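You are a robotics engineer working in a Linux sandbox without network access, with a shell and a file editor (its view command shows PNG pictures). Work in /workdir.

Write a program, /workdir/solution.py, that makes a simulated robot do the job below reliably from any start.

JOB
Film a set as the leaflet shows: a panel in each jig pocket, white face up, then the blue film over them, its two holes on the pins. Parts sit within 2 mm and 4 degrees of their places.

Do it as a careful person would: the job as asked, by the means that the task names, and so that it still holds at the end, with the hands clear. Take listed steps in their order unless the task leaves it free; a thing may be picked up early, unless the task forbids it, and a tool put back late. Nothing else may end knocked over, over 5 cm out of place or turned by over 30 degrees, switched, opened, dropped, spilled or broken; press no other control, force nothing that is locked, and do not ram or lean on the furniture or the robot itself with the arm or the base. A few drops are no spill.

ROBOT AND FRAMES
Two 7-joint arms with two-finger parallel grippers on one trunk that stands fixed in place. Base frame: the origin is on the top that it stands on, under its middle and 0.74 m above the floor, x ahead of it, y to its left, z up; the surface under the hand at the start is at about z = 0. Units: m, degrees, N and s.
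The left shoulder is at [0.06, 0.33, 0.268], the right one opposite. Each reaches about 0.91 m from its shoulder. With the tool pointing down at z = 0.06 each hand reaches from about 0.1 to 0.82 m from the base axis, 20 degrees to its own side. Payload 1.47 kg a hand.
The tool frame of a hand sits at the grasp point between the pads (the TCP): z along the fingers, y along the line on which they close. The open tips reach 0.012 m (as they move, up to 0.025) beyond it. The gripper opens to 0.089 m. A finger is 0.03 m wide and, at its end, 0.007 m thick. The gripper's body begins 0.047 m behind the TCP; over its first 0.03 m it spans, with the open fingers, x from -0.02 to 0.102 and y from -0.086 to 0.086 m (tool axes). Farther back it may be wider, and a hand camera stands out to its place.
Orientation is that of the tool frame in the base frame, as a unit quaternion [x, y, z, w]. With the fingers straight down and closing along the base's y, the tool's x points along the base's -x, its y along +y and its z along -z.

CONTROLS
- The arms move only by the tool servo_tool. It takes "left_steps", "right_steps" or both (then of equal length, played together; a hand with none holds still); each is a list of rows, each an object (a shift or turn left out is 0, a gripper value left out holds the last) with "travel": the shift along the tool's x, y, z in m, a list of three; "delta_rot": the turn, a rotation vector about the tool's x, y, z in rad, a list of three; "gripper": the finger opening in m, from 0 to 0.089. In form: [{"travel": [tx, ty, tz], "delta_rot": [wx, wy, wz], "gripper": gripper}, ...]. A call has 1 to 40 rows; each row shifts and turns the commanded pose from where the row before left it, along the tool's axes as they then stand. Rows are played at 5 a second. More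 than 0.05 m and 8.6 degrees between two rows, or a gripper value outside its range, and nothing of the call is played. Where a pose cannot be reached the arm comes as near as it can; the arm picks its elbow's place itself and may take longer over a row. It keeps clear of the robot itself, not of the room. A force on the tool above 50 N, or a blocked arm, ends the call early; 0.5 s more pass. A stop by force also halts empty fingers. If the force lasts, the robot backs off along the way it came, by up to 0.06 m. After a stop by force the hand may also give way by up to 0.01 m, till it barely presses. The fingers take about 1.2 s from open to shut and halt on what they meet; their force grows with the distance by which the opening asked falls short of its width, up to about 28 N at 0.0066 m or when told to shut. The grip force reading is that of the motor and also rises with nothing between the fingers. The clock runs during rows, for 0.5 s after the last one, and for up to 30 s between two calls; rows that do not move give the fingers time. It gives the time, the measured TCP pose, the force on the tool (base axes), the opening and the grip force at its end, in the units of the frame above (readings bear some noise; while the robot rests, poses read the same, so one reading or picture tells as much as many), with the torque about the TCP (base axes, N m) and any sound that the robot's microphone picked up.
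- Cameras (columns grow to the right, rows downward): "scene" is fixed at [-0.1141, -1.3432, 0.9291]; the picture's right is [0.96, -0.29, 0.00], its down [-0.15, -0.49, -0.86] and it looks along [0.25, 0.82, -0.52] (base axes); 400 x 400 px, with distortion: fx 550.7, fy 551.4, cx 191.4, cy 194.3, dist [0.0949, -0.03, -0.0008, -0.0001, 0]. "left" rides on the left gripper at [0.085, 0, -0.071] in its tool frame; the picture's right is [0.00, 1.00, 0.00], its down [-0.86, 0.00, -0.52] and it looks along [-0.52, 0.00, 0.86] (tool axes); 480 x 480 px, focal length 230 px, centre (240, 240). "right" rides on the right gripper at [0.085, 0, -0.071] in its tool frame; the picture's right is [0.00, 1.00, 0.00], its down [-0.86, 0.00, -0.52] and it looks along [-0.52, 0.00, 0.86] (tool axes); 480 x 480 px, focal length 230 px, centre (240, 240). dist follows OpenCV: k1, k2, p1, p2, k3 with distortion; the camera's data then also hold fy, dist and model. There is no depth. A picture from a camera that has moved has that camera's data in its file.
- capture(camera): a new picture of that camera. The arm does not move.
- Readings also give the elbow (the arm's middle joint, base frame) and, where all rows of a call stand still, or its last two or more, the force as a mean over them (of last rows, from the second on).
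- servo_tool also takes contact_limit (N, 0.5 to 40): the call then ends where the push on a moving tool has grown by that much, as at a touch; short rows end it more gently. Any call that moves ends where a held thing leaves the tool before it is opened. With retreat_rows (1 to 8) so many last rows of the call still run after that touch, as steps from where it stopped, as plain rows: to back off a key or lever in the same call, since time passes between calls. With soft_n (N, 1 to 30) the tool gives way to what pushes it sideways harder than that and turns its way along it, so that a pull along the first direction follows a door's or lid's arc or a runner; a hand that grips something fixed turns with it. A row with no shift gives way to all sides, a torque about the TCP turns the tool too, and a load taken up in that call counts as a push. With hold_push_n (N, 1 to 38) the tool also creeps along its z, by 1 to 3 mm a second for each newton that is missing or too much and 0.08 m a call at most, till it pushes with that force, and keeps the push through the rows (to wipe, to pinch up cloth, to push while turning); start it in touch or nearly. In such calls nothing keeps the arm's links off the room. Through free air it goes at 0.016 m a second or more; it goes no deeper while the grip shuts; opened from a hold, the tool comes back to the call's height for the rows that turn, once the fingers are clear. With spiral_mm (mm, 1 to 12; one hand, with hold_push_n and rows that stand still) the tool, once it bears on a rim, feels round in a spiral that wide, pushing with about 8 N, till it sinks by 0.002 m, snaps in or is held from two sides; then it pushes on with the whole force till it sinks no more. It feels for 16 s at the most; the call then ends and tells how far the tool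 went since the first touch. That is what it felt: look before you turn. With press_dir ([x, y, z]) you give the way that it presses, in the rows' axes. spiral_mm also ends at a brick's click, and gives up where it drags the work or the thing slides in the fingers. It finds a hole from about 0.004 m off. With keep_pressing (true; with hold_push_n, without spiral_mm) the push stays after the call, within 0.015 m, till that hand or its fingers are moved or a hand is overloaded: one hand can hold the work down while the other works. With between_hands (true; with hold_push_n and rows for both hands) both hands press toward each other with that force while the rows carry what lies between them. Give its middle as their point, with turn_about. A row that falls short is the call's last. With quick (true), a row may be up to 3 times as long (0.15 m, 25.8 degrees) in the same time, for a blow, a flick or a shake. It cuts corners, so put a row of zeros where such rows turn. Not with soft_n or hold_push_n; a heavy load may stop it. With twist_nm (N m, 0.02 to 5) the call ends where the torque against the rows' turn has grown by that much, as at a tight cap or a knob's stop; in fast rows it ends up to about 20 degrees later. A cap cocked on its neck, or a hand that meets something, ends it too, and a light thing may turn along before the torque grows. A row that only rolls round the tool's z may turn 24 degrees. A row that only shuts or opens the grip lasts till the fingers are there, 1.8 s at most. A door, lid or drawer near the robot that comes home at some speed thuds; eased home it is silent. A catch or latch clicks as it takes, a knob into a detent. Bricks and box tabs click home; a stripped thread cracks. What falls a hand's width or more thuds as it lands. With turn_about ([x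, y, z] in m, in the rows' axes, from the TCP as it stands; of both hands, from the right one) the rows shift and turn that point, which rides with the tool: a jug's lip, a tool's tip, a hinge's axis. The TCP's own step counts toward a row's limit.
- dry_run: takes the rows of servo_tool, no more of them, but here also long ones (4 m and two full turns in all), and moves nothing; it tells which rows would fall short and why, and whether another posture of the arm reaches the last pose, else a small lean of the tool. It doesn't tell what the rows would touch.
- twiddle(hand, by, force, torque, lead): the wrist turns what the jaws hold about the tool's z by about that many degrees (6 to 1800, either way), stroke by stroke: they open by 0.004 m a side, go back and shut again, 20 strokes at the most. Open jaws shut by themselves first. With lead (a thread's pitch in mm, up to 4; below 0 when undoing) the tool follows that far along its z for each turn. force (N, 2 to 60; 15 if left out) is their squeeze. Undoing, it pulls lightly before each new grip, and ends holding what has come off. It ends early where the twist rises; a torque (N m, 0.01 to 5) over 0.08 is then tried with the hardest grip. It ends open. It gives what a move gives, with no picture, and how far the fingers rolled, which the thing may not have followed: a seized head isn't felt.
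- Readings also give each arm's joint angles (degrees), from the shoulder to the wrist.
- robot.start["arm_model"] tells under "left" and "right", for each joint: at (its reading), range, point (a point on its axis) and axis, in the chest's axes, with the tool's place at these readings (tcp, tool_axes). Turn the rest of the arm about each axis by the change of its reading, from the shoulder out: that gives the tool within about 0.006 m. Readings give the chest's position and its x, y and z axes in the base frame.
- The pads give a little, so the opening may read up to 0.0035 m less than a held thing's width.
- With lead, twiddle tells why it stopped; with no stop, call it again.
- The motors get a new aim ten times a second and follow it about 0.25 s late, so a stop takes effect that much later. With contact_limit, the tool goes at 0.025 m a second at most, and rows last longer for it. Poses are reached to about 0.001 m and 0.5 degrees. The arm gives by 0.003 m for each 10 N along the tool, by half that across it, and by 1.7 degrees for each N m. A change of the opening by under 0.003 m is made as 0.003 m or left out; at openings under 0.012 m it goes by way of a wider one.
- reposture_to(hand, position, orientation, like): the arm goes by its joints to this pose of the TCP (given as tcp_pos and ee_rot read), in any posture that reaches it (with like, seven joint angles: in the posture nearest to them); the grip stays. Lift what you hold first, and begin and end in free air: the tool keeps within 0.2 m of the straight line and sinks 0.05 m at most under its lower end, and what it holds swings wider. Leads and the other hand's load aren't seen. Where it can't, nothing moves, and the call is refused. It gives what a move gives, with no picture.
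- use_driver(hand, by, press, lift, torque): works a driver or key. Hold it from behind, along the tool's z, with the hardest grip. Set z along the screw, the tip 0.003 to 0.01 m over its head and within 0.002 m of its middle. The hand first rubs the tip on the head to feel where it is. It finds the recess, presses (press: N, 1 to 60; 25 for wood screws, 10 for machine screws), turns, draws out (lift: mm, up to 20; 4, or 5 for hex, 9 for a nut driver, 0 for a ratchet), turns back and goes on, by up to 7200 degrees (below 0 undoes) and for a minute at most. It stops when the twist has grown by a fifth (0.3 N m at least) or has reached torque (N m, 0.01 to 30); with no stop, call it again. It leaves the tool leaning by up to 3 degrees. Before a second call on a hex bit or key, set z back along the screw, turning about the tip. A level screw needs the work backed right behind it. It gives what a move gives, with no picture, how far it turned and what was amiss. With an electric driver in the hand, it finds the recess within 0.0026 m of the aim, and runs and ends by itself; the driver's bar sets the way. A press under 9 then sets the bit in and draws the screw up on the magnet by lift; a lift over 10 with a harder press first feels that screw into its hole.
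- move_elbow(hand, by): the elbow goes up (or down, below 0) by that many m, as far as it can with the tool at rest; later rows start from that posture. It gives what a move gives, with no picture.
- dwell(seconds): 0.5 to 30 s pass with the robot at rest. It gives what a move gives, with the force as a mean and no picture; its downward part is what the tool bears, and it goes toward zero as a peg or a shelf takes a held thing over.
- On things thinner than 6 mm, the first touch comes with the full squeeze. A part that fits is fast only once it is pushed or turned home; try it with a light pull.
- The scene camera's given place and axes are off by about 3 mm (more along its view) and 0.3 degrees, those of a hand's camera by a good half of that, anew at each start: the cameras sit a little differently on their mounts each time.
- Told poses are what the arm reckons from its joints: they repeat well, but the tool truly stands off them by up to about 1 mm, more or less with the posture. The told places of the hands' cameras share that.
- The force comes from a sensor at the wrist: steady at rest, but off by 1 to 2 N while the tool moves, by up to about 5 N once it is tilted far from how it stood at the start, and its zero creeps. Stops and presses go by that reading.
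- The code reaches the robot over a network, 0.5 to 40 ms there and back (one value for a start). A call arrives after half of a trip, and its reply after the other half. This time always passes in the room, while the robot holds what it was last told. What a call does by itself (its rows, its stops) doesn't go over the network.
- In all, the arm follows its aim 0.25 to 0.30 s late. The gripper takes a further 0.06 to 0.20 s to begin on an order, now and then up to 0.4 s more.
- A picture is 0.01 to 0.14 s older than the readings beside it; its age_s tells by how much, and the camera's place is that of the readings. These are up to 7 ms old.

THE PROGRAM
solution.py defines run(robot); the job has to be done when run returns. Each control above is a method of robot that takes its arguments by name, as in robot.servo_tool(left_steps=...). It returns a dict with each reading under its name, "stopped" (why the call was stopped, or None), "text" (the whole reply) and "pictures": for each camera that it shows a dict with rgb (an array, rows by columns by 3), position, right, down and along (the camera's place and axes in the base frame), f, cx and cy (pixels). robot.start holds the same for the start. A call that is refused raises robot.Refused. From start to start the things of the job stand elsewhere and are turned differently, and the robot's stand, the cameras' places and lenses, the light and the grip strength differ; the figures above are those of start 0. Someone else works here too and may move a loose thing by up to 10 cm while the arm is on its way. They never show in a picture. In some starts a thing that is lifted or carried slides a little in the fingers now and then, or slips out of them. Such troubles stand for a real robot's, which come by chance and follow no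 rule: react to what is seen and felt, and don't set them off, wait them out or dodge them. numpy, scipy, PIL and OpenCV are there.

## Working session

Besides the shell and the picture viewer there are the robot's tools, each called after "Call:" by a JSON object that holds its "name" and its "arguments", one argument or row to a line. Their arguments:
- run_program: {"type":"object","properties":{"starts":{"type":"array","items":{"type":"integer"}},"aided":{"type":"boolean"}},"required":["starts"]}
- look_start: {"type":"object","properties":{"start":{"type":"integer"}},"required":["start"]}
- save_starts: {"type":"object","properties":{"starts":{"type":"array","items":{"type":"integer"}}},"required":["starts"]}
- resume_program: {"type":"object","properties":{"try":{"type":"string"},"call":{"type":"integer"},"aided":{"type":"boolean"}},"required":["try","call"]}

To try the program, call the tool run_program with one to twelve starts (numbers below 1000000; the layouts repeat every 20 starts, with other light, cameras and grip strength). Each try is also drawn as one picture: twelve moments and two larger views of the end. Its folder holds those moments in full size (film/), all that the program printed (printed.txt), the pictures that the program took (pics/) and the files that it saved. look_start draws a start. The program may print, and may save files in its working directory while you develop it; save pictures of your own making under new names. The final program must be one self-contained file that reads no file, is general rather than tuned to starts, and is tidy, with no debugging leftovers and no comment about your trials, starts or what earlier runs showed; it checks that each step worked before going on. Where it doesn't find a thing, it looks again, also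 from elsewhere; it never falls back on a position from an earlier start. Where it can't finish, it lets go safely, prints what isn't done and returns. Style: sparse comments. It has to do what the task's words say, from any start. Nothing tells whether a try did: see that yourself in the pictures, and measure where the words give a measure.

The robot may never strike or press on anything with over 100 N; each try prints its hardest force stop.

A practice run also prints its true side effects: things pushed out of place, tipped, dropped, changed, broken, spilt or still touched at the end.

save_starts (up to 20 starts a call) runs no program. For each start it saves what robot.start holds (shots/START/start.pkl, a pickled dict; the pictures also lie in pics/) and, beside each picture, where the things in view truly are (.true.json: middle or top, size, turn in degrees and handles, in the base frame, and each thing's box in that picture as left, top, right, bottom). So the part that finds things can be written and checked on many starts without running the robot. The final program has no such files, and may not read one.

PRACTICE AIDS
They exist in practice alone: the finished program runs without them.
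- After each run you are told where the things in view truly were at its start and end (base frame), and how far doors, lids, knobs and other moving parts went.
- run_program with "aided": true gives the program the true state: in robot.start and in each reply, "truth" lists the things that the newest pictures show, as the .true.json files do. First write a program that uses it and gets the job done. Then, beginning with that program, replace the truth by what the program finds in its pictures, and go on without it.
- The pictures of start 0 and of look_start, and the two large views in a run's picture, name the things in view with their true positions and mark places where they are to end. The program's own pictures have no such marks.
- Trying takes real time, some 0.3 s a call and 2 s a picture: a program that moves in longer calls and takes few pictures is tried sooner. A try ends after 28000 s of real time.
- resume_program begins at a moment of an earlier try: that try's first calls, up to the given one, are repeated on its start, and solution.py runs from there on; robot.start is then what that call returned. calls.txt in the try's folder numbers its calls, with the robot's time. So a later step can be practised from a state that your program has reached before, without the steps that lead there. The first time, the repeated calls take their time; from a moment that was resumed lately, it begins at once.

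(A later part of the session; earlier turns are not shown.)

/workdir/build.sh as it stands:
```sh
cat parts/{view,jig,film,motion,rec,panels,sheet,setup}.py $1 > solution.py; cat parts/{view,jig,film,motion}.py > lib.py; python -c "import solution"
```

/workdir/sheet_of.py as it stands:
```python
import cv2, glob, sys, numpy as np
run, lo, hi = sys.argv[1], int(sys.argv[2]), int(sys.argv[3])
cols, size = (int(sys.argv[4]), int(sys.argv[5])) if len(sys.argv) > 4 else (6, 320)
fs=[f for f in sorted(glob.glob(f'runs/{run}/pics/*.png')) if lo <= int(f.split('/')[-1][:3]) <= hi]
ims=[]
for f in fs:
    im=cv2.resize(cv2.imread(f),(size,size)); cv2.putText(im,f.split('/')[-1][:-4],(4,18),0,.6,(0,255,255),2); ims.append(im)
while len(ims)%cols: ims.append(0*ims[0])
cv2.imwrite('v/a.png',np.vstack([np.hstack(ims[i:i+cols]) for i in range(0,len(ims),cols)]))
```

Call:
{"name": "run_program", "arguments": {
  "starts": [120,121,122,123,124,125,126,127,128,129,130,131]
}}

```text
start 120: the program ran to its end; ended at 309 s after 210 calls; force stops 0; side effects: none; picture: runs/107_start120/film.png
truly, at the start (base frame, m): framed light panel middle [0.409, 0.145, 0.014], turned -87.0 degrees; framed light panel middle [0.417, 0.051, 0.014], turned -95.0 degrees; framed light panel middle [0.345, 0.151, 0.014], turned -95.0 degrees; framed light panel middle [0.358, 0.05, 0.014], turned -92.0 degrees; framed light panel middle [0.276, 0.148, 0.014], turned -92.0 degrees; framed light panel middle [0.287, 0.05, 0.014], turned -88.0 degrees; blue tabbed film middle [0.259, -0.183, 0.022], turned -69.0 degrees; filming leaflet middle [0.603, -0.077, 0.133], turned -88.0 degrees
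truly, at the end (base frame, m): framed light panel middle [0.409, 0.145, 0.014], turned -87.0 degrees; framed light panel middle [0.417, 0.051, 0.014], turned -95.0 degrees; framed light panel middle [0.345, 0.151, 0.014], turned -95.0 degrees; framed light panel middle [0.358, 0.05, 0.014], turned -92.0 degrees; framed light panel middle [0.276, 0.148, 0.014], turned -92.0 degrees; framed light panel middle [0.287, 0.05, 0.014], turned -88.0 degrees; blue tabbed film middle [0.259, -0.18, 0.023], turned -69.0 degrees
Not done: the panels are not all seated and the film is not on the pins (the film could not be laid out beside the jig).

start 121: the program ran to its end; ended at 478 s after 402 calls; force stops 0; side effects: none; picture: runs/107_start121/film.png
truly, at the start (base frame, m): framed light panel middle [0.424, 0.295, 0.014], turned -95.0 degrees; framed light panel middle [0.417, 0.199, 0.014], turned -90.0 degrees; framed light panel middle [0.349, 0.302, 0.014], turned -92.0 degrees; framed light panel middle [0.351, 0.198, 0.014], turned -93.0 degrees; framed light panel middle [0.285, 0.297, 0.014], turned -86.0 degrees; framed light panel middle [0.282, 0.197, 0.014], turned -90.0 degrees; blue tabbed film middle [0.216, -0.538, 0.013], turned 99.0 degrees; filming leaflet middle [0.592, -0.114, 0.133], turned -97.0 degrees
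truly, at the end (base frame, m): blue tabbed film middle [0.351, -0.02, 0.028], turned -90.0 degrees
Done: six panels are seated and the film lies on both pins.

start 122: the program ran to its end; ended at 376 s after 297 calls; force stops 0; side effects: none; picture: runs/107_start122/film.png
truly, at the start (base frame, m): framed light panel middle [0.419, 0.251, 0.014], turned -90.0 degrees; framed light panel middle [0.417, 0.155, 0.014], turned -80.0 degrees; framed light panel middle [0.349, 0.253, 0.014], turned -92.0 degrees; framed light panel middle [0.346, 0.157, 0.014], turned -94.0 degrees; framed light panel middle [0.283, 0.252, 0.014], turned -88.0 degrees; framed light panel middle [0.286, 0.154, 0.014], turned -91.0 degrees; blue tabbed film middle [0.618, -0.46, 0.013], turned -6.0 degrees; filming leaflet middle [0.625, -0.052, 0.133], turned -89.0 degrees
truly, at the end (base frame, m): blue tabbed film middle [0.351, -0.07, 0.029], turned -90.0 degrees
Done: six panels are seated and the film lies on both pins.

start 123: the program ran to its end; ended at 387 s after 325 calls; force stops 0; side effects: none; picture: runs/107_start123/film.png
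truly, at the start (base frame, m): framed light panel middle [0.419, 0.151, 0.014], turned -90.0 degrees; framed light panel middle [0.419, 0.049, 0.014], turned -90.0 degrees; framed light panel middle [0.344, 0.147, 0.014], turned -91.0 degrees; framed light panel middle [0.35, 0.046, 0.014], turned -91.0 degrees; framed light panel middle [0.283, 0.152, 0.014], turned -88.0 degrees; framed light panel middle [0.278, 0.057, 0.014], turned -95.0 degrees; blue tabbed film middle [0.153, -0.578, 0.013], turned 125.0 degrees; filming leaflet middle [0.61, -0.172, 0.133], turned -91.0 degrees
truly, at the end (base frame, m): blue tabbed film middle [0.351, -0.17, 0.028], turned -90.0 degrees
Done: six panels are seated and the film lies on both pins.

start 124: the program ran to its end; ended at 342 s after 280 calls; force stops 0; side effects: none; picture: runs/107_start124/film.png
truly, at the start (base frame, m): framed light panel middle [0.425, 0.45, 0.014], turned -96.0 degrees; framed light panel middle [0.411, 0.349, 0.014], turned -98.0 degrees; framed light panel middle [0.346, 0.447, 0.014], turned -84.0 degrees; framed light panel middle [0.35, 0.346, 0.014], turned -91.0 degrees; framed light panel middle [0.283, 0.452, 0.014], turned -88.0 degrees; framed light panel middle [0.271, 0.354, 0.014], turned -90.0 degrees; blue tabbed film middle [0.194, -0.142, 0.015], turned -103.0 degrees; filming leaflet middle [0.576, 0.062, 0.133], turned -90.0 degrees
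truly, at the end (base frame, m): blue tabbed film middle [0.351, 0.13, 0.028], turned -90.0 degrees
Done: six panels are seated and the film lies on both pins.

start 125: the program ran to its end; ended at 433 s after 366 calls; force stops 0; side effects: none; picture: runs/107_start125/film.png
truly, at the start (base frame, m): framed light panel middle [0.408, 0.147, 0.014], turned -89.0 degrees; framed light panel middle [0.409, 0.052, 0.014], turned -92.0 degrees; framed light panel middle [0.349, 0.153, 0.014], turned -92.0 degrees; framed light panel middle [0.35, 0.046, 0.014], turned -91.0 degrees; framed light panel middle [0.283, 0.152, 0.014], turned -88.0 degrees; framed light panel middle [0.284, 0.055, 0.014], turned -86.0 degrees; blue tabbed film middle [0.171, -0.493, 0.017], turned -10.0 degrees; filming leaflet middle [0.582, -0.263, 0.133], turned -92.0 degrees
truly, at the end (base frame, m): blue tabbed film middle [0.35, -0.17, 0.029], turned -90.0 degrees
Done: six panels are seated and the film lies on both pins.

start 126: the program ran to its end; ended at 398 s after 316 calls; force stops 0; side effects: none; picture: runs/107_start126/film.png
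truly, at the start (base frame, m): framed light panel middle [0.411, 0.292, 0.014], turned -91.0 degrees; framed light panel middle [0.417, 0.199, 0.014], turned -90.0 degrees; framed light panel middle [0.347, 0.299, 0.014], turned -87.0 degrees; framed light panel middle [0.357, 0.197, 0.014], turned -92.0 degrees; framed light panel middle [0.274, 0.298, 0.014], turned -91.0 degrees; framed light panel middle [0.282, 0.197, 0.014], turned -90.0 degrees; blue tabbed film middle [0.522, -0.535, 0.013], turned -73.0 degrees; filming leaflet middle [0.584, -0.137, 0.133], turned -89.0 degrees
truly, at the end (base frame, m): blue tabbed film middle [0.351, -0.02, 0.028], turned -90.0 degrees
Done: six panels are seated and the film lies on both pins.

start 127: the program ran to its end; ended at 348 s after 299 calls; force stops 0; side effects: none; picture: runs/107_start127/film.png
truly, at the start (base frame, m): framed light panel middle [0.423, 0.45, 0.014], turned -89.0 degrees; framed light panel middle [0.414, 0.356, 0.014], turned -87.0 degrees; framed light panel middle [0.349, 0.453, 0.014], turned -92.0 degrees; framed light panel middle [0.35, 0.346, 0.014], turned -91.0 degrees; framed light panel middle [0.283, 0.452, 0.014], turned -88.0 degrees; framed light panel middle [0.279, 0.352, 0.014], turned -93.0 degrees; blue tabbed film middle [0.595, -0.35, 0.013], turned 155.0 degrees; filming leaflet middle [0.616, 0.171, 0.133], turned -92.0 degrees
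truly, at the end (base frame, m): blue tabbed film middle [0.35, 0.131, 0.029], turned -90.0 degrees
Done: six panels are seated and the film lies on both pins.

start 128: the program ran to its end; ended at 388 s after 316 calls; force stops 0; side effects: none; picture: runs/107_start128/film.png
truly, at the start (base frame, m): framed light panel middle [0.369, 0.101, 0.014], turned -90.0 degrees; framed light panel middle [0.367, -0.001, 0.014], turned -90.0 degrees; framed light panel middle [0.299, 0.102, 0.014], turned -92.0 degrees; framed light panel middle [0.3, -0.004, 0.014], turned -91.0 degrees; framed light panel middle [0.236, 0.096, 0.014], turned -89.0 degrees; framed light panel middle [0.232, -0.003, 0.014], turned -90.0 degrees; blue tabbed film middle [0.022, -0.554, 0.013], turned 149.0 degrees; filming leaflet middle [0.521, -0.139, 0.133], turned -90.0 degrees
truly, at the end (base frame, m): blue tabbed film middle [0.3, -0.221, 0.029], turned -90.0 degrees
Done: six panels are seated and the film lies on both pins.

start 129: the program ran to its end; ended at 656 s after 595 calls; force stops 0; side effects: none; picture: runs/107_start129/film.png
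truly, at the start (base frame, m): framed light panel middle [0.359, 0.245, 0.014], turned -92.0 degrees; framed light panel middle [0.367, 0.149, 0.014], turned -90.0 degrees; framed light panel middle [0.299, 0.252, 0.014], turned -92.0 degrees; framed light panel middle [0.296, 0.153, 0.014], turned -87.0 degrees; framed light panel middle [0.228, 0.252, 0.014], turned -92.0 degrees; framed light panel middle [0.232, 0.147, 0.014], turned -90.0 degrees; blue tabbed film middle [0.554, -0.449, 0.013], turned -154.0 degrees; filming leaflet middle [0.575, -0.023, 0.133], turned -92.0 degrees
truly, at the end (base frame, m): blue tabbed film middle [0.3, -0.071, 0.028], turned -90.0 degrees
Done: six panels are seated and the film lies on both pins.

start 130: the program ran to its end; ended at 398 s after 314 calls; force stops 0; side effects: none; picture: runs/107_start130/film.png
truly, at the start (base frame, m): framed light panel middle [0.369, 0.201, 0.014], turned -90.0 degrees; framed light panel middle [0.364, 0.105, 0.014], turned -83.0 degrees; framed light panel middle [0.292, 0.2, 0.014], turned -90.0 degrees; framed light panel middle [0.305, 0.102, 0.014], turned -86.0 degrees; framed light panel middle [0.228, 0.203, 0.014], turned -89.0 degrees; framed light panel middle [0.246, 0.106, 0.014], turned -92.0 degrees; blue tabbed film middle [0.03, -0.561, 0.013], turned -135.0 degrees; filming leaflet middle [0.533, -0.071, 0.133], turned -95.0 degrees
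truly, at the end (base frame, m): blue tabbed film middle [0.3, -0.12, 0.028], turned -90.0 degrees
Done: six panels are seated and the film lies on both pins.

start 131: the program ran to its end; ended at 421 s after 359 calls; force stops 0; side effects: none; picture: runs/107_start131/film.png
truly, at the start (base frame, m): framed light panel middle [0.419, 0.351, 0.014], turned -90.0 degrees; framed light panel middle [0.415, 0.253, 0.014], turned -94.0 degrees; framed light panel middle [0.349, 0.352, 0.014], turned -92.0 degrees; framed light panel middle [0.35, 0.246, 0.014], turned -91.0 degrees; framed light panel middle [0.277, 0.343, 0.014], turned -84.0 degrees; framed light panel middle [0.282, 0.247, 0.014], turned -90.0 degrees; blue tabbed film middle [0.56, -0.441, 0.013], turned -44.0 degrees; filming leaflet middle [0.573, 0.04, 0.133], turned -91.0 degrees
truly, at the end (base frame, m): blue tabbed film middle [0.35, 0.03, 0.028], turned -90.0 degrees
Done: six panels are seated and the film lies on both pins.
```

Call:
{"name": "run_program", "arguments": {
  "starts": [132,133,134,135,136,137,138,139]
}}

```text
start 132: the program ran to its end; ended at 395 s after 337 calls; force stops 0; side effects: none; picture: runs/108_start132/film.png
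truly, at the start (base frame, m): framed light panel middle [0.419, 0.151, 0.014], turned -90.0 degrees; framed light panel middle [0.425, 0.051, 0.014], turned -85.0 degrees; framed light panel middle [0.359, 0.145, 0.014], turned -88.0 degrees; framed light panel middle [0.343, 0.047, 0.014], turned -91.0 degrees; framed light panel middle [0.295, 0.147, 0.014], turned -92.0 degrees; framed light panel middle [0.282, 0.047, 0.014], turned -90.0 degrees; blue tabbed film middle [0.166, -0.55, 0.013], turned -71.0 degrees; filming leaflet middle [0.586, -0.152, 0.133], turned -95.0 degrees
truly, at the end (base frame, m): blue tabbed film middle [0.351, -0.171, 0.028], turned -90.0 degrees
Done: six panels are seated and the film lies on both pins.

start 133: the program ran to its end; ended at 389 s after 342 calls; force stops 0; side effects: none; picture: runs/108_start133/film.png
truly, at the start (base frame, m): framed light panel middle [0.418, 0.351, 0.014], turned -90.0 degrees; framed light panel middle [0.429, 0.25, 0.014], turned -91.0 degrees; framed light panel middle [0.349, 0.353, 0.014], turned -92.0 degrees; framed light panel middle [0.348, 0.253, 0.014], turned -92.0 degrees; framed light panel middle [0.283, 0.352, 0.014], turned -88.0 degrees; framed light panel middle [0.278, 0.255, 0.014], turned -97.0 degrees; blue tabbed film middle [0.222, -0.357, 0.015], turned 95.0 degrees; filming leaflet middle [0.574, 0.012, 0.133], turned -89.0 degrees
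truly, at the end (base frame, m): blue tabbed film middle [0.35, 0.029, 0.028], turned -90.0 degrees
Done: six panels are seated and the film lies on both pins.

start 134: the program ran to its end; ended at 402 s after 318 calls; force stops 0; side effects: none; picture: runs/108_start134/film.png
truly, at the start (base frame, m): framed light panel middle [0.319, 0.295, 0.014], turned -86.0 degrees; framed light panel middle [0.317, 0.199, 0.014], turned -90.0 degrees; framed light panel middle [0.253, 0.296, 0.014], turned -91.0 degrees; framed light panel middle [0.255, 0.199, 0.014], turned -86.0 degrees; framed light panel middle [0.19, 0.298, 0.014], turned -90.0 degrees; framed light panel middle [0.185, 0.196, 0.014], turned -91.0 degrees; blue tabbed film middle [0.409, -0.361, 0.016], turned -7.0 degrees; filming leaflet middle [0.487, 0.015, 0.133], turned -91.0 degrees
truly, at the end (base frame, m): blue tabbed film middle [0.25, -0.02, 0.028], turned -90.0 degrees
Done: six panels are seated and the film lies on both pins.

start 135: the program ran to its end; ended at 365 s after 301 calls; force stops 0; side effects: none; picture: runs/108_start135/film.png
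truly, at the start (base frame, m): framed light panel middle [0.419, 0.251, 0.014], turned -90.0 degrees; framed light panel middle [0.415, 0.155, 0.014], turned -88.0 degrees; framed light panel middle [0.349, 0.253, 0.014], turned -92.0 degrees; framed light panel middle [0.349, 0.152, 0.014], turned -95.0 degrees; framed light panel middle [0.283, 0.252, 0.014], turned -88.0 degrees; framed light panel middle [0.288, 0.148, 0.014], turned -90.0 degrees; blue tabbed film middle [0.465, -0.599, 0.013], turned -2.0 degrees; filming leaflet middle [0.596, -0.095, 0.133], turned -89.0 degrees
truly, at the end (base frame, m): blue tabbed film middle [0.351, -0.07, 0.028], turned -90.0 degrees
Done: six panels are seated and the film lies on both pins.

start 136: the program ran to its end; ended at 389 s after 321 calls; force stops 0; side effects: none; picture: runs/108_start136/film.png
truly, at the start (base frame, m): framed light panel middle [0.428, 0.351, 0.014], turned -88.0 degrees; framed light panel middle [0.417, 0.249, 0.014], turned -90.0 degrees; framed light panel middle [0.361, 0.348, 0.014], turned -99.0 degrees; framed light panel middle [0.35, 0.246, 0.014], turned -91.0 degrees; framed light panel middle [0.276, 0.349, 0.014], turned -81.0 degrees; framed light panel middle [0.293, 0.248, 0.014], turned -85.0 degrees; blue tabbed film middle [0.436, -0.498, 0.013], turned -160.0 degrees; filming leaflet middle [0.606, -0.019, 0.133], turned -88.0 degrees
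truly, at the end (base frame, m): blue tabbed film middle [0.35, 0.03, 0.028], turned -90.0 degrees
Done: six panels are seated and the film lies on both pins.

start 137: the program ran to its end; ended at 404 s after 319 calls; force stops 0; side effects: none; picture: runs/108_start137/film.png
truly, at the start (base frame, m): framed light panel middle [0.36, 0.196, 0.014], turned -85.0 degrees; framed light panel middle [0.373, 0.1, 0.014], turned -87.0 degrees; framed light panel middle [0.299, 0.202, 0.014], turned -92.0 degrees; framed light panel middle [0.3, 0.096, 0.014], turned -91.0 degrees; framed light panel middle [0.239, 0.198, 0.014], turned -92.0 degrees; framed light panel middle [0.233, 0.101, 0.014], turned -90.0 degrees; blue tabbed film middle [0.021, -0.545, 0.013], turned 133.0 degrees; filming leaflet middle [0.551, -0.078, 0.133], turned -85.0 degrees
truly, at the end (base frame, m): blue tabbed film middle [0.301, -0.12, 0.028], turned -90.0 degrees
Done: six panels are seated and the film lies on both pins.

start 138: the program ran to its end; ended at 353 s after 297 calls; force stops 0; side effects: none; picture: runs/108_start138/film.png
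truly, at the start (base frame, m): framed light panel middle [0.414, 0.145, 0.014], turned -87.0 degrees; framed light panel middle [0.429, 0.047, 0.014], turned -92.0 degrees; framed light panel middle [0.349, 0.153, 0.014], turned -92.0 degrees; framed light panel middle [0.35, 0.046, 0.014], turned -91.0 degrees; framed light panel middle [0.293, 0.153, 0.014], turned -90.0 degrees; framed light panel middle [0.289, 0.047, 0.014], turned -88.0 degrees; blue tabbed film middle [0.145, -0.473, 0.016], turned 2.0 degrees; filming leaflet middle [0.581, -0.099, 0.133], turned -88.0 degrees
truly, at the end (base frame, m): blue tabbed film middle [0.35, -0.17, 0.028], turned -90.0 degrees
Done: six panels are seated and the film lies on both pins.

start 139: the program ran to its end; ended at 751 s after 547 calls; force stops 0; side effects: none; picture: runs/108_start139/film.png
truly, at the start (base frame, m): framed light panel middle [0.328, 0.244, 0.014], turned -88.0 degrees; framed light panel middle [0.317, 0.149, 0.014], turned -90.0 degrees; framed light panel middle [0.249, 0.252, 0.014], turned -92.0 degrees; framed light panel middle [0.261, 0.154, 0.014], turned -93.0 degrees; framed light panel middle [0.186, 0.246, 0.014], turned -93.0 degrees; framed light panel middle [0.176, 0.148, 0.014], turned -82.0 degrees; blue tabbed film middle [-0.013, -0.539, 0.013], turned -34.0 degrees; filming leaflet middle [0.488, -0.019, 0.133], turned -86.0 degrees
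truly, at the end (base frame, m): framed light panel middle [0.306, -0.117, 0.014], turned -90.0 degrees; framed light panel middle [0.306, -0.023, 0.014], turned -90.0 degrees; framed light panel middle [0.25, -0.023, 0.014], turned -90.0 degrees; framed light panel middle [0.306, -0.024, 0.017], turned -90.0 degrees; framed light panel middle [0.186, 0.246, 0.014], turned -93.0 degrees; framed light panel middle [0.306, -0.116, 0.017], turned -90.0 degrees; blue tabbed film middle [-0.013, -0.539, 0.013], turned -34.0 degrees
Not done: the panels are not all seated and the film is not on the pins (4 of the pockets could not be filled).
```

```bash
cd /workdir && cat > last.py <<'E'
import cv2, glob, sys, numpy as np
ims=[]
for run in sys.argv[1:]:
    f=sorted(glob.glob(f'runs/{run}/pics/*_left.png'))[-1]
    im=cv2.imread(f)[0:330, 60:420]; im=cv2.resize(im,(480,440),interpolation=cv2.INTER_CUBIC)
    cv2.putText(im,run.split('_')[1],(4,20),0,.7,(0,255,255),2); ims.append(im)
while len(ims)%4: ims.append(0*ims[0])
cv2.imwrite('v/a.png',np.vstack([np.hstack(ims[i:i+4]) for i in range(0,len(ims),4)]))
E
python last.py $(for s in 121 122 123 124 125 126 127 128 129 130 131; do echo 107_start$s; done)
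```

```text
(no output)
```

View /workdir/v/a.png

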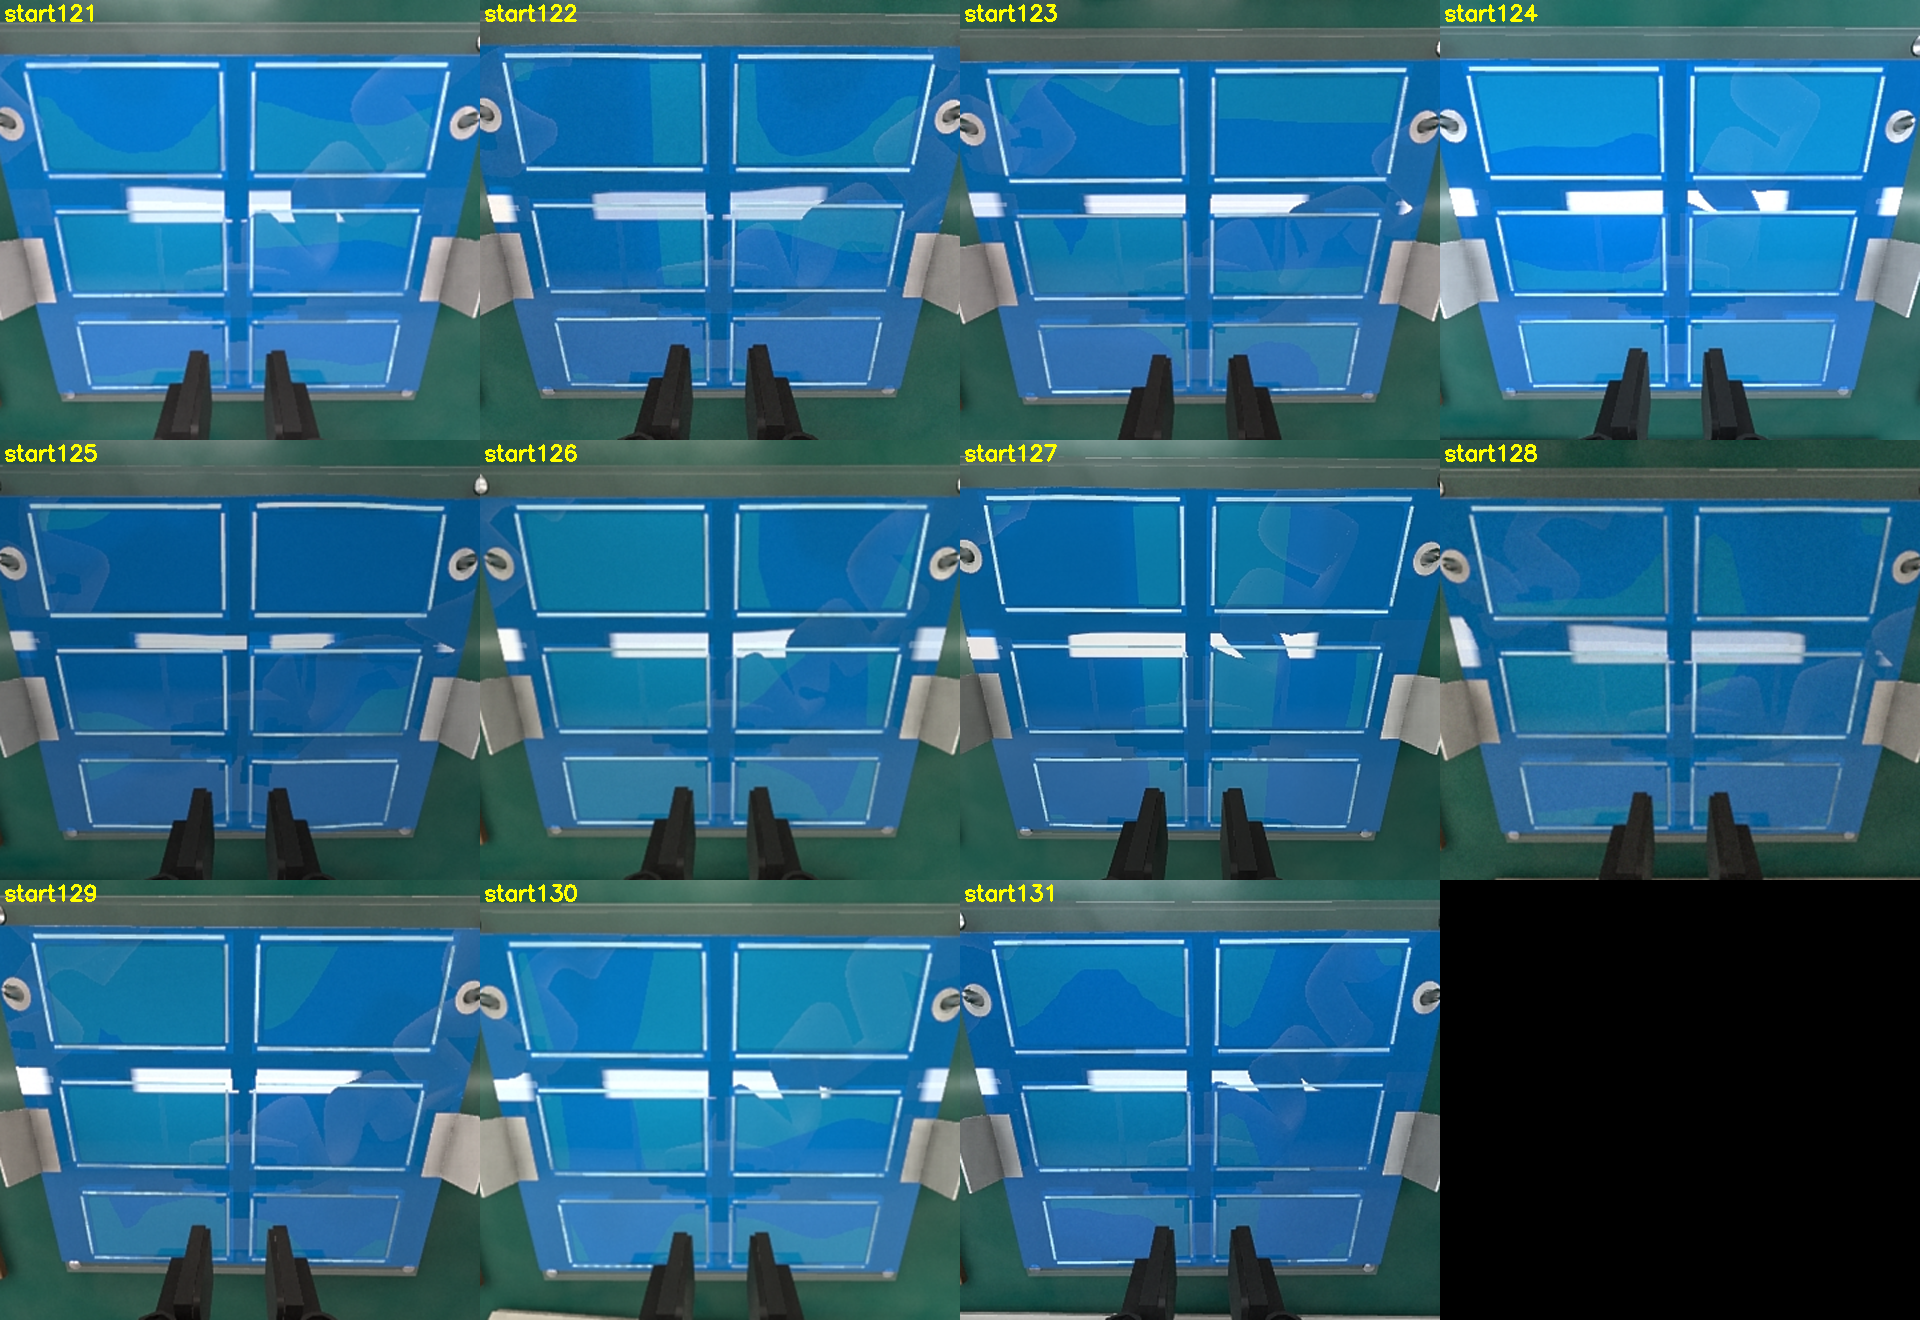

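```bash
cd /workdir && bash build.sh && python sheet_of.py 108_start139 18 150 6 320
```

```text
(no output)
```

Call:
{"name": "run_program", "arguments": {
  "starts": [139]
}}

```text
start 139: the program ran to its end; ended at 756 s after 541 calls; force stops 0; side effects: none; picture: runs/109_start139/film.png
truly, at the start (base frame, m): framed light panel middle [0.328, 0.244, 0.014], turned -88.0 degrees; framed light panel middle [0.317, 0.149, 0.014], turned -90.0 degrees; framed light panel middle [0.249, 0.252, 0.014], turned -92.0 degrees; framed light panel middle [0.261, 0.154, 0.014], turned -93.0 degrees; framed light panel middle [0.186, 0.246, 0.014], turned -93.0 degrees; framed light panel middle [0.176, 0.148, 0.014], turned -82.0 degrees; blue tabbed film middle [-0.013, -0.539, 0.013], turned -34.0 degrees; filming leaflet middle [0.488, -0.019, 0.133], turned -86.0 degrees
truly, at the end (base frame, m): framed light panel middle [0.328, 0.244, 0.014], turned -88.0 degrees; framed light panel middle [0.306, -0.024, 0.014], turned -90.0 degrees; framed light panel middle [0.25, -0.024, 0.017], turned -90.0 degrees; framed light panel middle [0.306, -0.117, 0.014], turned -90.0 degrees; framed light panel middle [0.186, 0.246, 0.014], turned -93.0 degrees; blue tabbed film middle [-0.013, -0.539, 0.013], turned -34.0 degrees
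  no fit in hand
  no fit in hand
  no fit in hand
  [short] left [ 306.02 -122.11  328.8 ] 16.7 1.5 (row 31: the arm is stretched; short by 0.016 m and 2.0 degrees) [-98.0, -62.2, 101.3, 21.5, 35.8, 141.9, 126.9]
Not done: the panels are not all seated and the film is not on the pins (4 of the pockets could not be filled).
```

View /workdir/v/a.png

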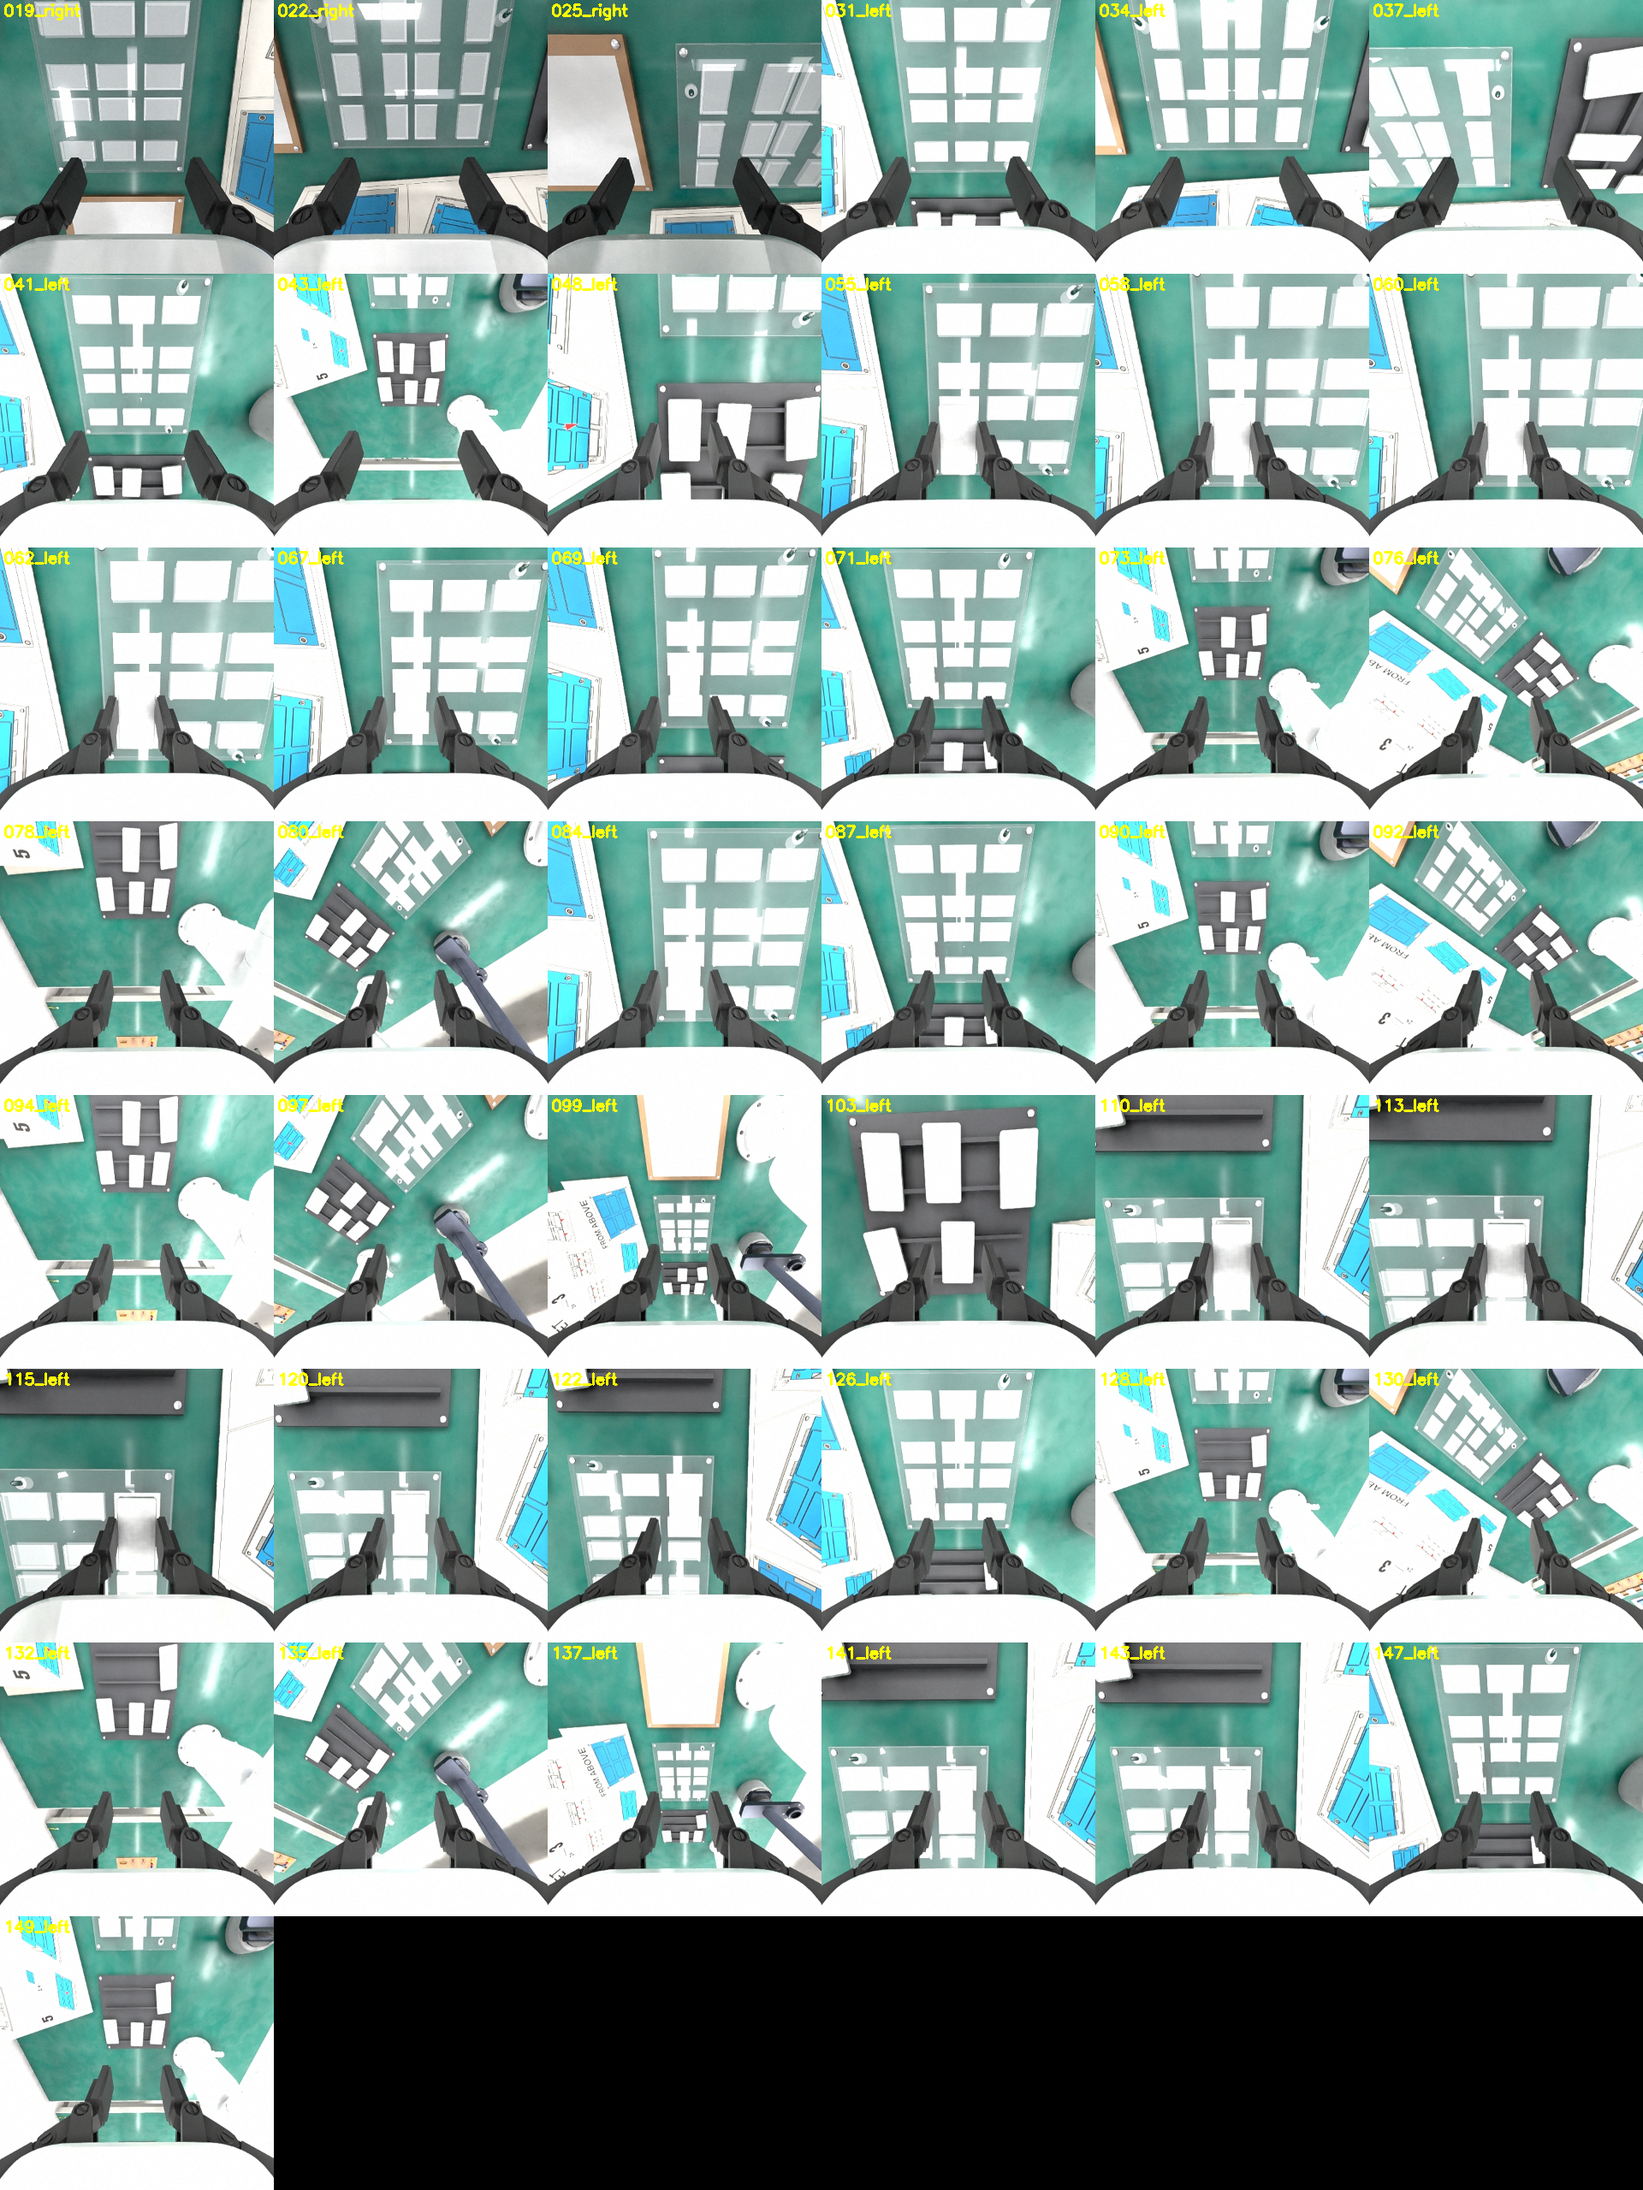

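```bash
cd /workdir && cut -c1-230 runs/109_start139/log.txt | head -90
```

```text
  [view] v000_left_find_jig t=15
jig 0.85727555 [252. -72.   0.   0.]
  [view] v001_right_locate t=24
film 0.02 [ 100. -588.    5.  -90.] None
  [view] v002_right_locate t=27
film 0.77 [  -8. -536.    5.   54.] [ -11.2  -537.36    2.55   56.03]
  strain 179.358108076808 False
  plans [(6.7, -1, 0, [272.0, 178.0, 10.0, -12.0])]
  [view] v003_right_calibrate t=32
cal [248.83 -68.72  -0.97   0.06]
  [view] v004_right_calibrate t=35
cal [247.95 -70.72  -0.62   0.12]
mount [ 0.56  1.6  -0.37] [249.38 -70.16]
  [view] v005_right_find_pin t=38
pin [249.14 -70.14  -0.46   0.1 ]
  [view] v006_left_calibrate t=47
cal [250.53 -69.33  -4.74   0.05]
  [view] v007_left_calibrate t=50
cal [251.6  -70.76  -4.23   0.14]
mount [ 0.17  0.05 -4.66] [250.35 -70.6 ]
  [view] v008_left_find_pin t=52
pin [250.42 -69.82   0.45   0.13]
None
  [view] v009_left_survey t=58
  [view] v010_left_survey t=60
seated [False, False, False, False, False, False] [array([330., 244.,  15.,   2.]), array([318., 149.,  15.,   0.]), array([262., 154.,  15.,  -3.]), array([251., 253.,  15.,  -2.]), array([188., 246.,  15.,  -3.]), array([178., 1
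choose [318. 149.  15.   0.] Grip(hand='left', yaw=90, pitch=20, width=0.038, cost=0) [0.3, 0.7, 2.2, 3.2, 4.3, 6.2, 10.6, 6.3, 6.3]
  [view] v011_left_take t=65
panel [318.35 148.9   15.     0.  ] -> [317.26 147.07  19.8   -0.32   1.46  -1.9 ]
  down [0.24 0.5  1.08] [-0.2  0.4  0.7]
  [view] v012_left_survey t=76
  [view] v013_left_survey t=78
seated [False, False, False, False, False, False] [array([329., 244.,  15.,   2.]), array([318., 148.,  15.,  -1.]), array([262., 154.,  15.,  -2.]), array([251., 252.,  15.,  -2.]), array([188., 246.,  15.,  -3.]), array([178., 1
choose [318. 148.  15.  -1.] Grip(hand='left', yaw=-90, pitch=20, width=0.038, cost=0.5) [3.2, 0.8, 2.2, 3.3, 4.2, 6.2, 10.9, 6.3, 6.3]
  [view] v014_left_take t=87
panel [317.91 148.02  15.    -0.91] -> [316.28 149.08  15.83  -0.54  -0.31   0.51]
  down [ 0.13 -0.34  0.36] [0.5 0.1 0.4]
  [view] v015_left_seat t=95
  no fit in hand
  [view] v016_left_seat t=97
  no fit in hand
  [view] v017_left_seat t=98
  held [ -7.57   0.29  21.05  90.99  -0.95 157.01] off [ 0.52 -1.31] [-0.44  1.21 -2.78] jig [250.33 -69.9   -0.02   0.18]
  [view] v018_left_seat t=100
  held [ -7.28   0.25  21.15  91.03  -1.72 157.88] off [-0.02 -0.25] [0.57 0.49 0.73] jig [250.4  -69.55   0.02   0.21]
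  touch [ 0.19 -0.32  0.99]
  [view] v019_left_sees_seated t=106
  placed None False
  [view] v020_left_sees_seated t=106
  placed None False
  [view] v021_left_survey t=116
  [view] v022_left_survey t=118
seated [False, False, False, False, False, False] [array([304., -30.,  24.,   0.]), array([329., 243.,  15.,   2.]), array([262., 154.,  15.,  -3.]), array([250., 252.,  15.,  -2.]), array([187., 245.,  15.,  -3.]), array([178., 1
choose [304. -30.  24.   0.] Grip(hand='left', yaw=90, pitch=20, width=0.038, cost=0) [0.1, 0.6, 2.1, 3.1, 4.1, 6.0, 6.1, 6.0, 6.1]
  [view] v023_left_take t=122
panel [303.95 -29.79  23.78   0.19  -1.81  -1.88] -> [304.06 -31.47  33.86   0.46   0.27  -1.54]
  [view] v024_left_take t=123
panel [304.06 -31.47  33.86   0.46] -> [304.72 -32.08  35.9    0.29   1.36  -1.85]
  down [ 0.08 -0.45  0.08] [-0.1 -0.2  0.5]
  [view] v025_left_survey t=131
  [view] v026_left_survey t=133
  [view] v027_left_survey t=135
  [view] v028_left_survey t=137
  [view] v029_left_survey t=139
seated [False, False, False, False, False, False] [array([330., 243.,  15.,   1.]), array([262., 154.,  15.,  -3.]), array([251., 252.,  15.,  -2.]), array([188., 246.,  15.,  -3.]), array([178., 148.,  15.,   8.]), array([307., -
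choose [307. -23.  15.   0.] Grip(hand='left', yaw=-90, pitch=20, width=0.038, cost=0.5) [3.1, 0.6, 2.1, 3.1, 4.1, 6.1, 6.2, 6.1, 6.2]
  [view] v030_left_take t=146
panel [306.85 -22.6   15.     0.  ] -> None
  [view] v031_left_survey t=155
  [view] v032_left_survey t=157
  [view] v033_left_survey t=159
seated [False, False, False, False, False, False] [array([330., 243.,  15.,   2.]), array([262., 154.,  15.,  -2.]), array([251., 252.,  15.,  -2.]), array([188., 246.,  15.,  -2.]), array([178., 148.,  15.,   7.]), array([307., -
choose [307. -25.  15.   0.] Grip(hand='left', yaw=-90, pitch=40, width=0.038, cost=2) [3.1, 3.6, 2.1, 3.1, 4.1, 6.1, 6.2, 6.1, 6.2]
  [view] v034_left_take t=170
panel [306.85 -24.6   15.     0.  ] -> [304.31 -21.97  29.4    0.19   0.25  -0.83]
  [view] v035_left_take t=170
panel [304.31 -21.97  29.4    0.19] -> [304.14 -21.94  29.28   0.4    1.53  -1.68]
  down [-0.18  0.1   0.12] [0.1 0.  0.1]
  [view] v036_left_survey t=186
  [view] v037_left_survey t=188
  [view] v038_left_survey t=190
  [view] v039_left_survey t=192
  [view] v040_left_survey t=194
seated [False, False, False, False, False, False] [array([329., 244.,  15.,   2.]), array([262., 155.,  15.,  -3.]), array([250., 253.,  15.,  -2.]), array([188., 246.,  15.,  -3.]), array([178., 148.,  15.,   8.]), array([307., -
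choose [307. -23.  15.   0.] Grip(hand='right', yaw=-90, pitch=20, width=0.038, cost=3) [3.1, 3.6, 5.1, 3.1, 4.1, 6.1, 6.2, 6.1, 6.2]
  [view] v041_right_take t=209
panel [306.85 -22.6   15.     0.  ] -> [305.42 -23.82  15.53   0.54  -0.37  -0.27]
  down [ 0.28 -0.14  0.65] [ 0.4 -0.2 -0.4]
  [view] v042_right_seat t=216
  held [ -6.95   0.11  21.27  90.69  -0.51 159.54] off [ 1.86 -0.24] [-0.38  0.78 -0.51] jig [248.92 -70.44  -0.01   0.11]
```

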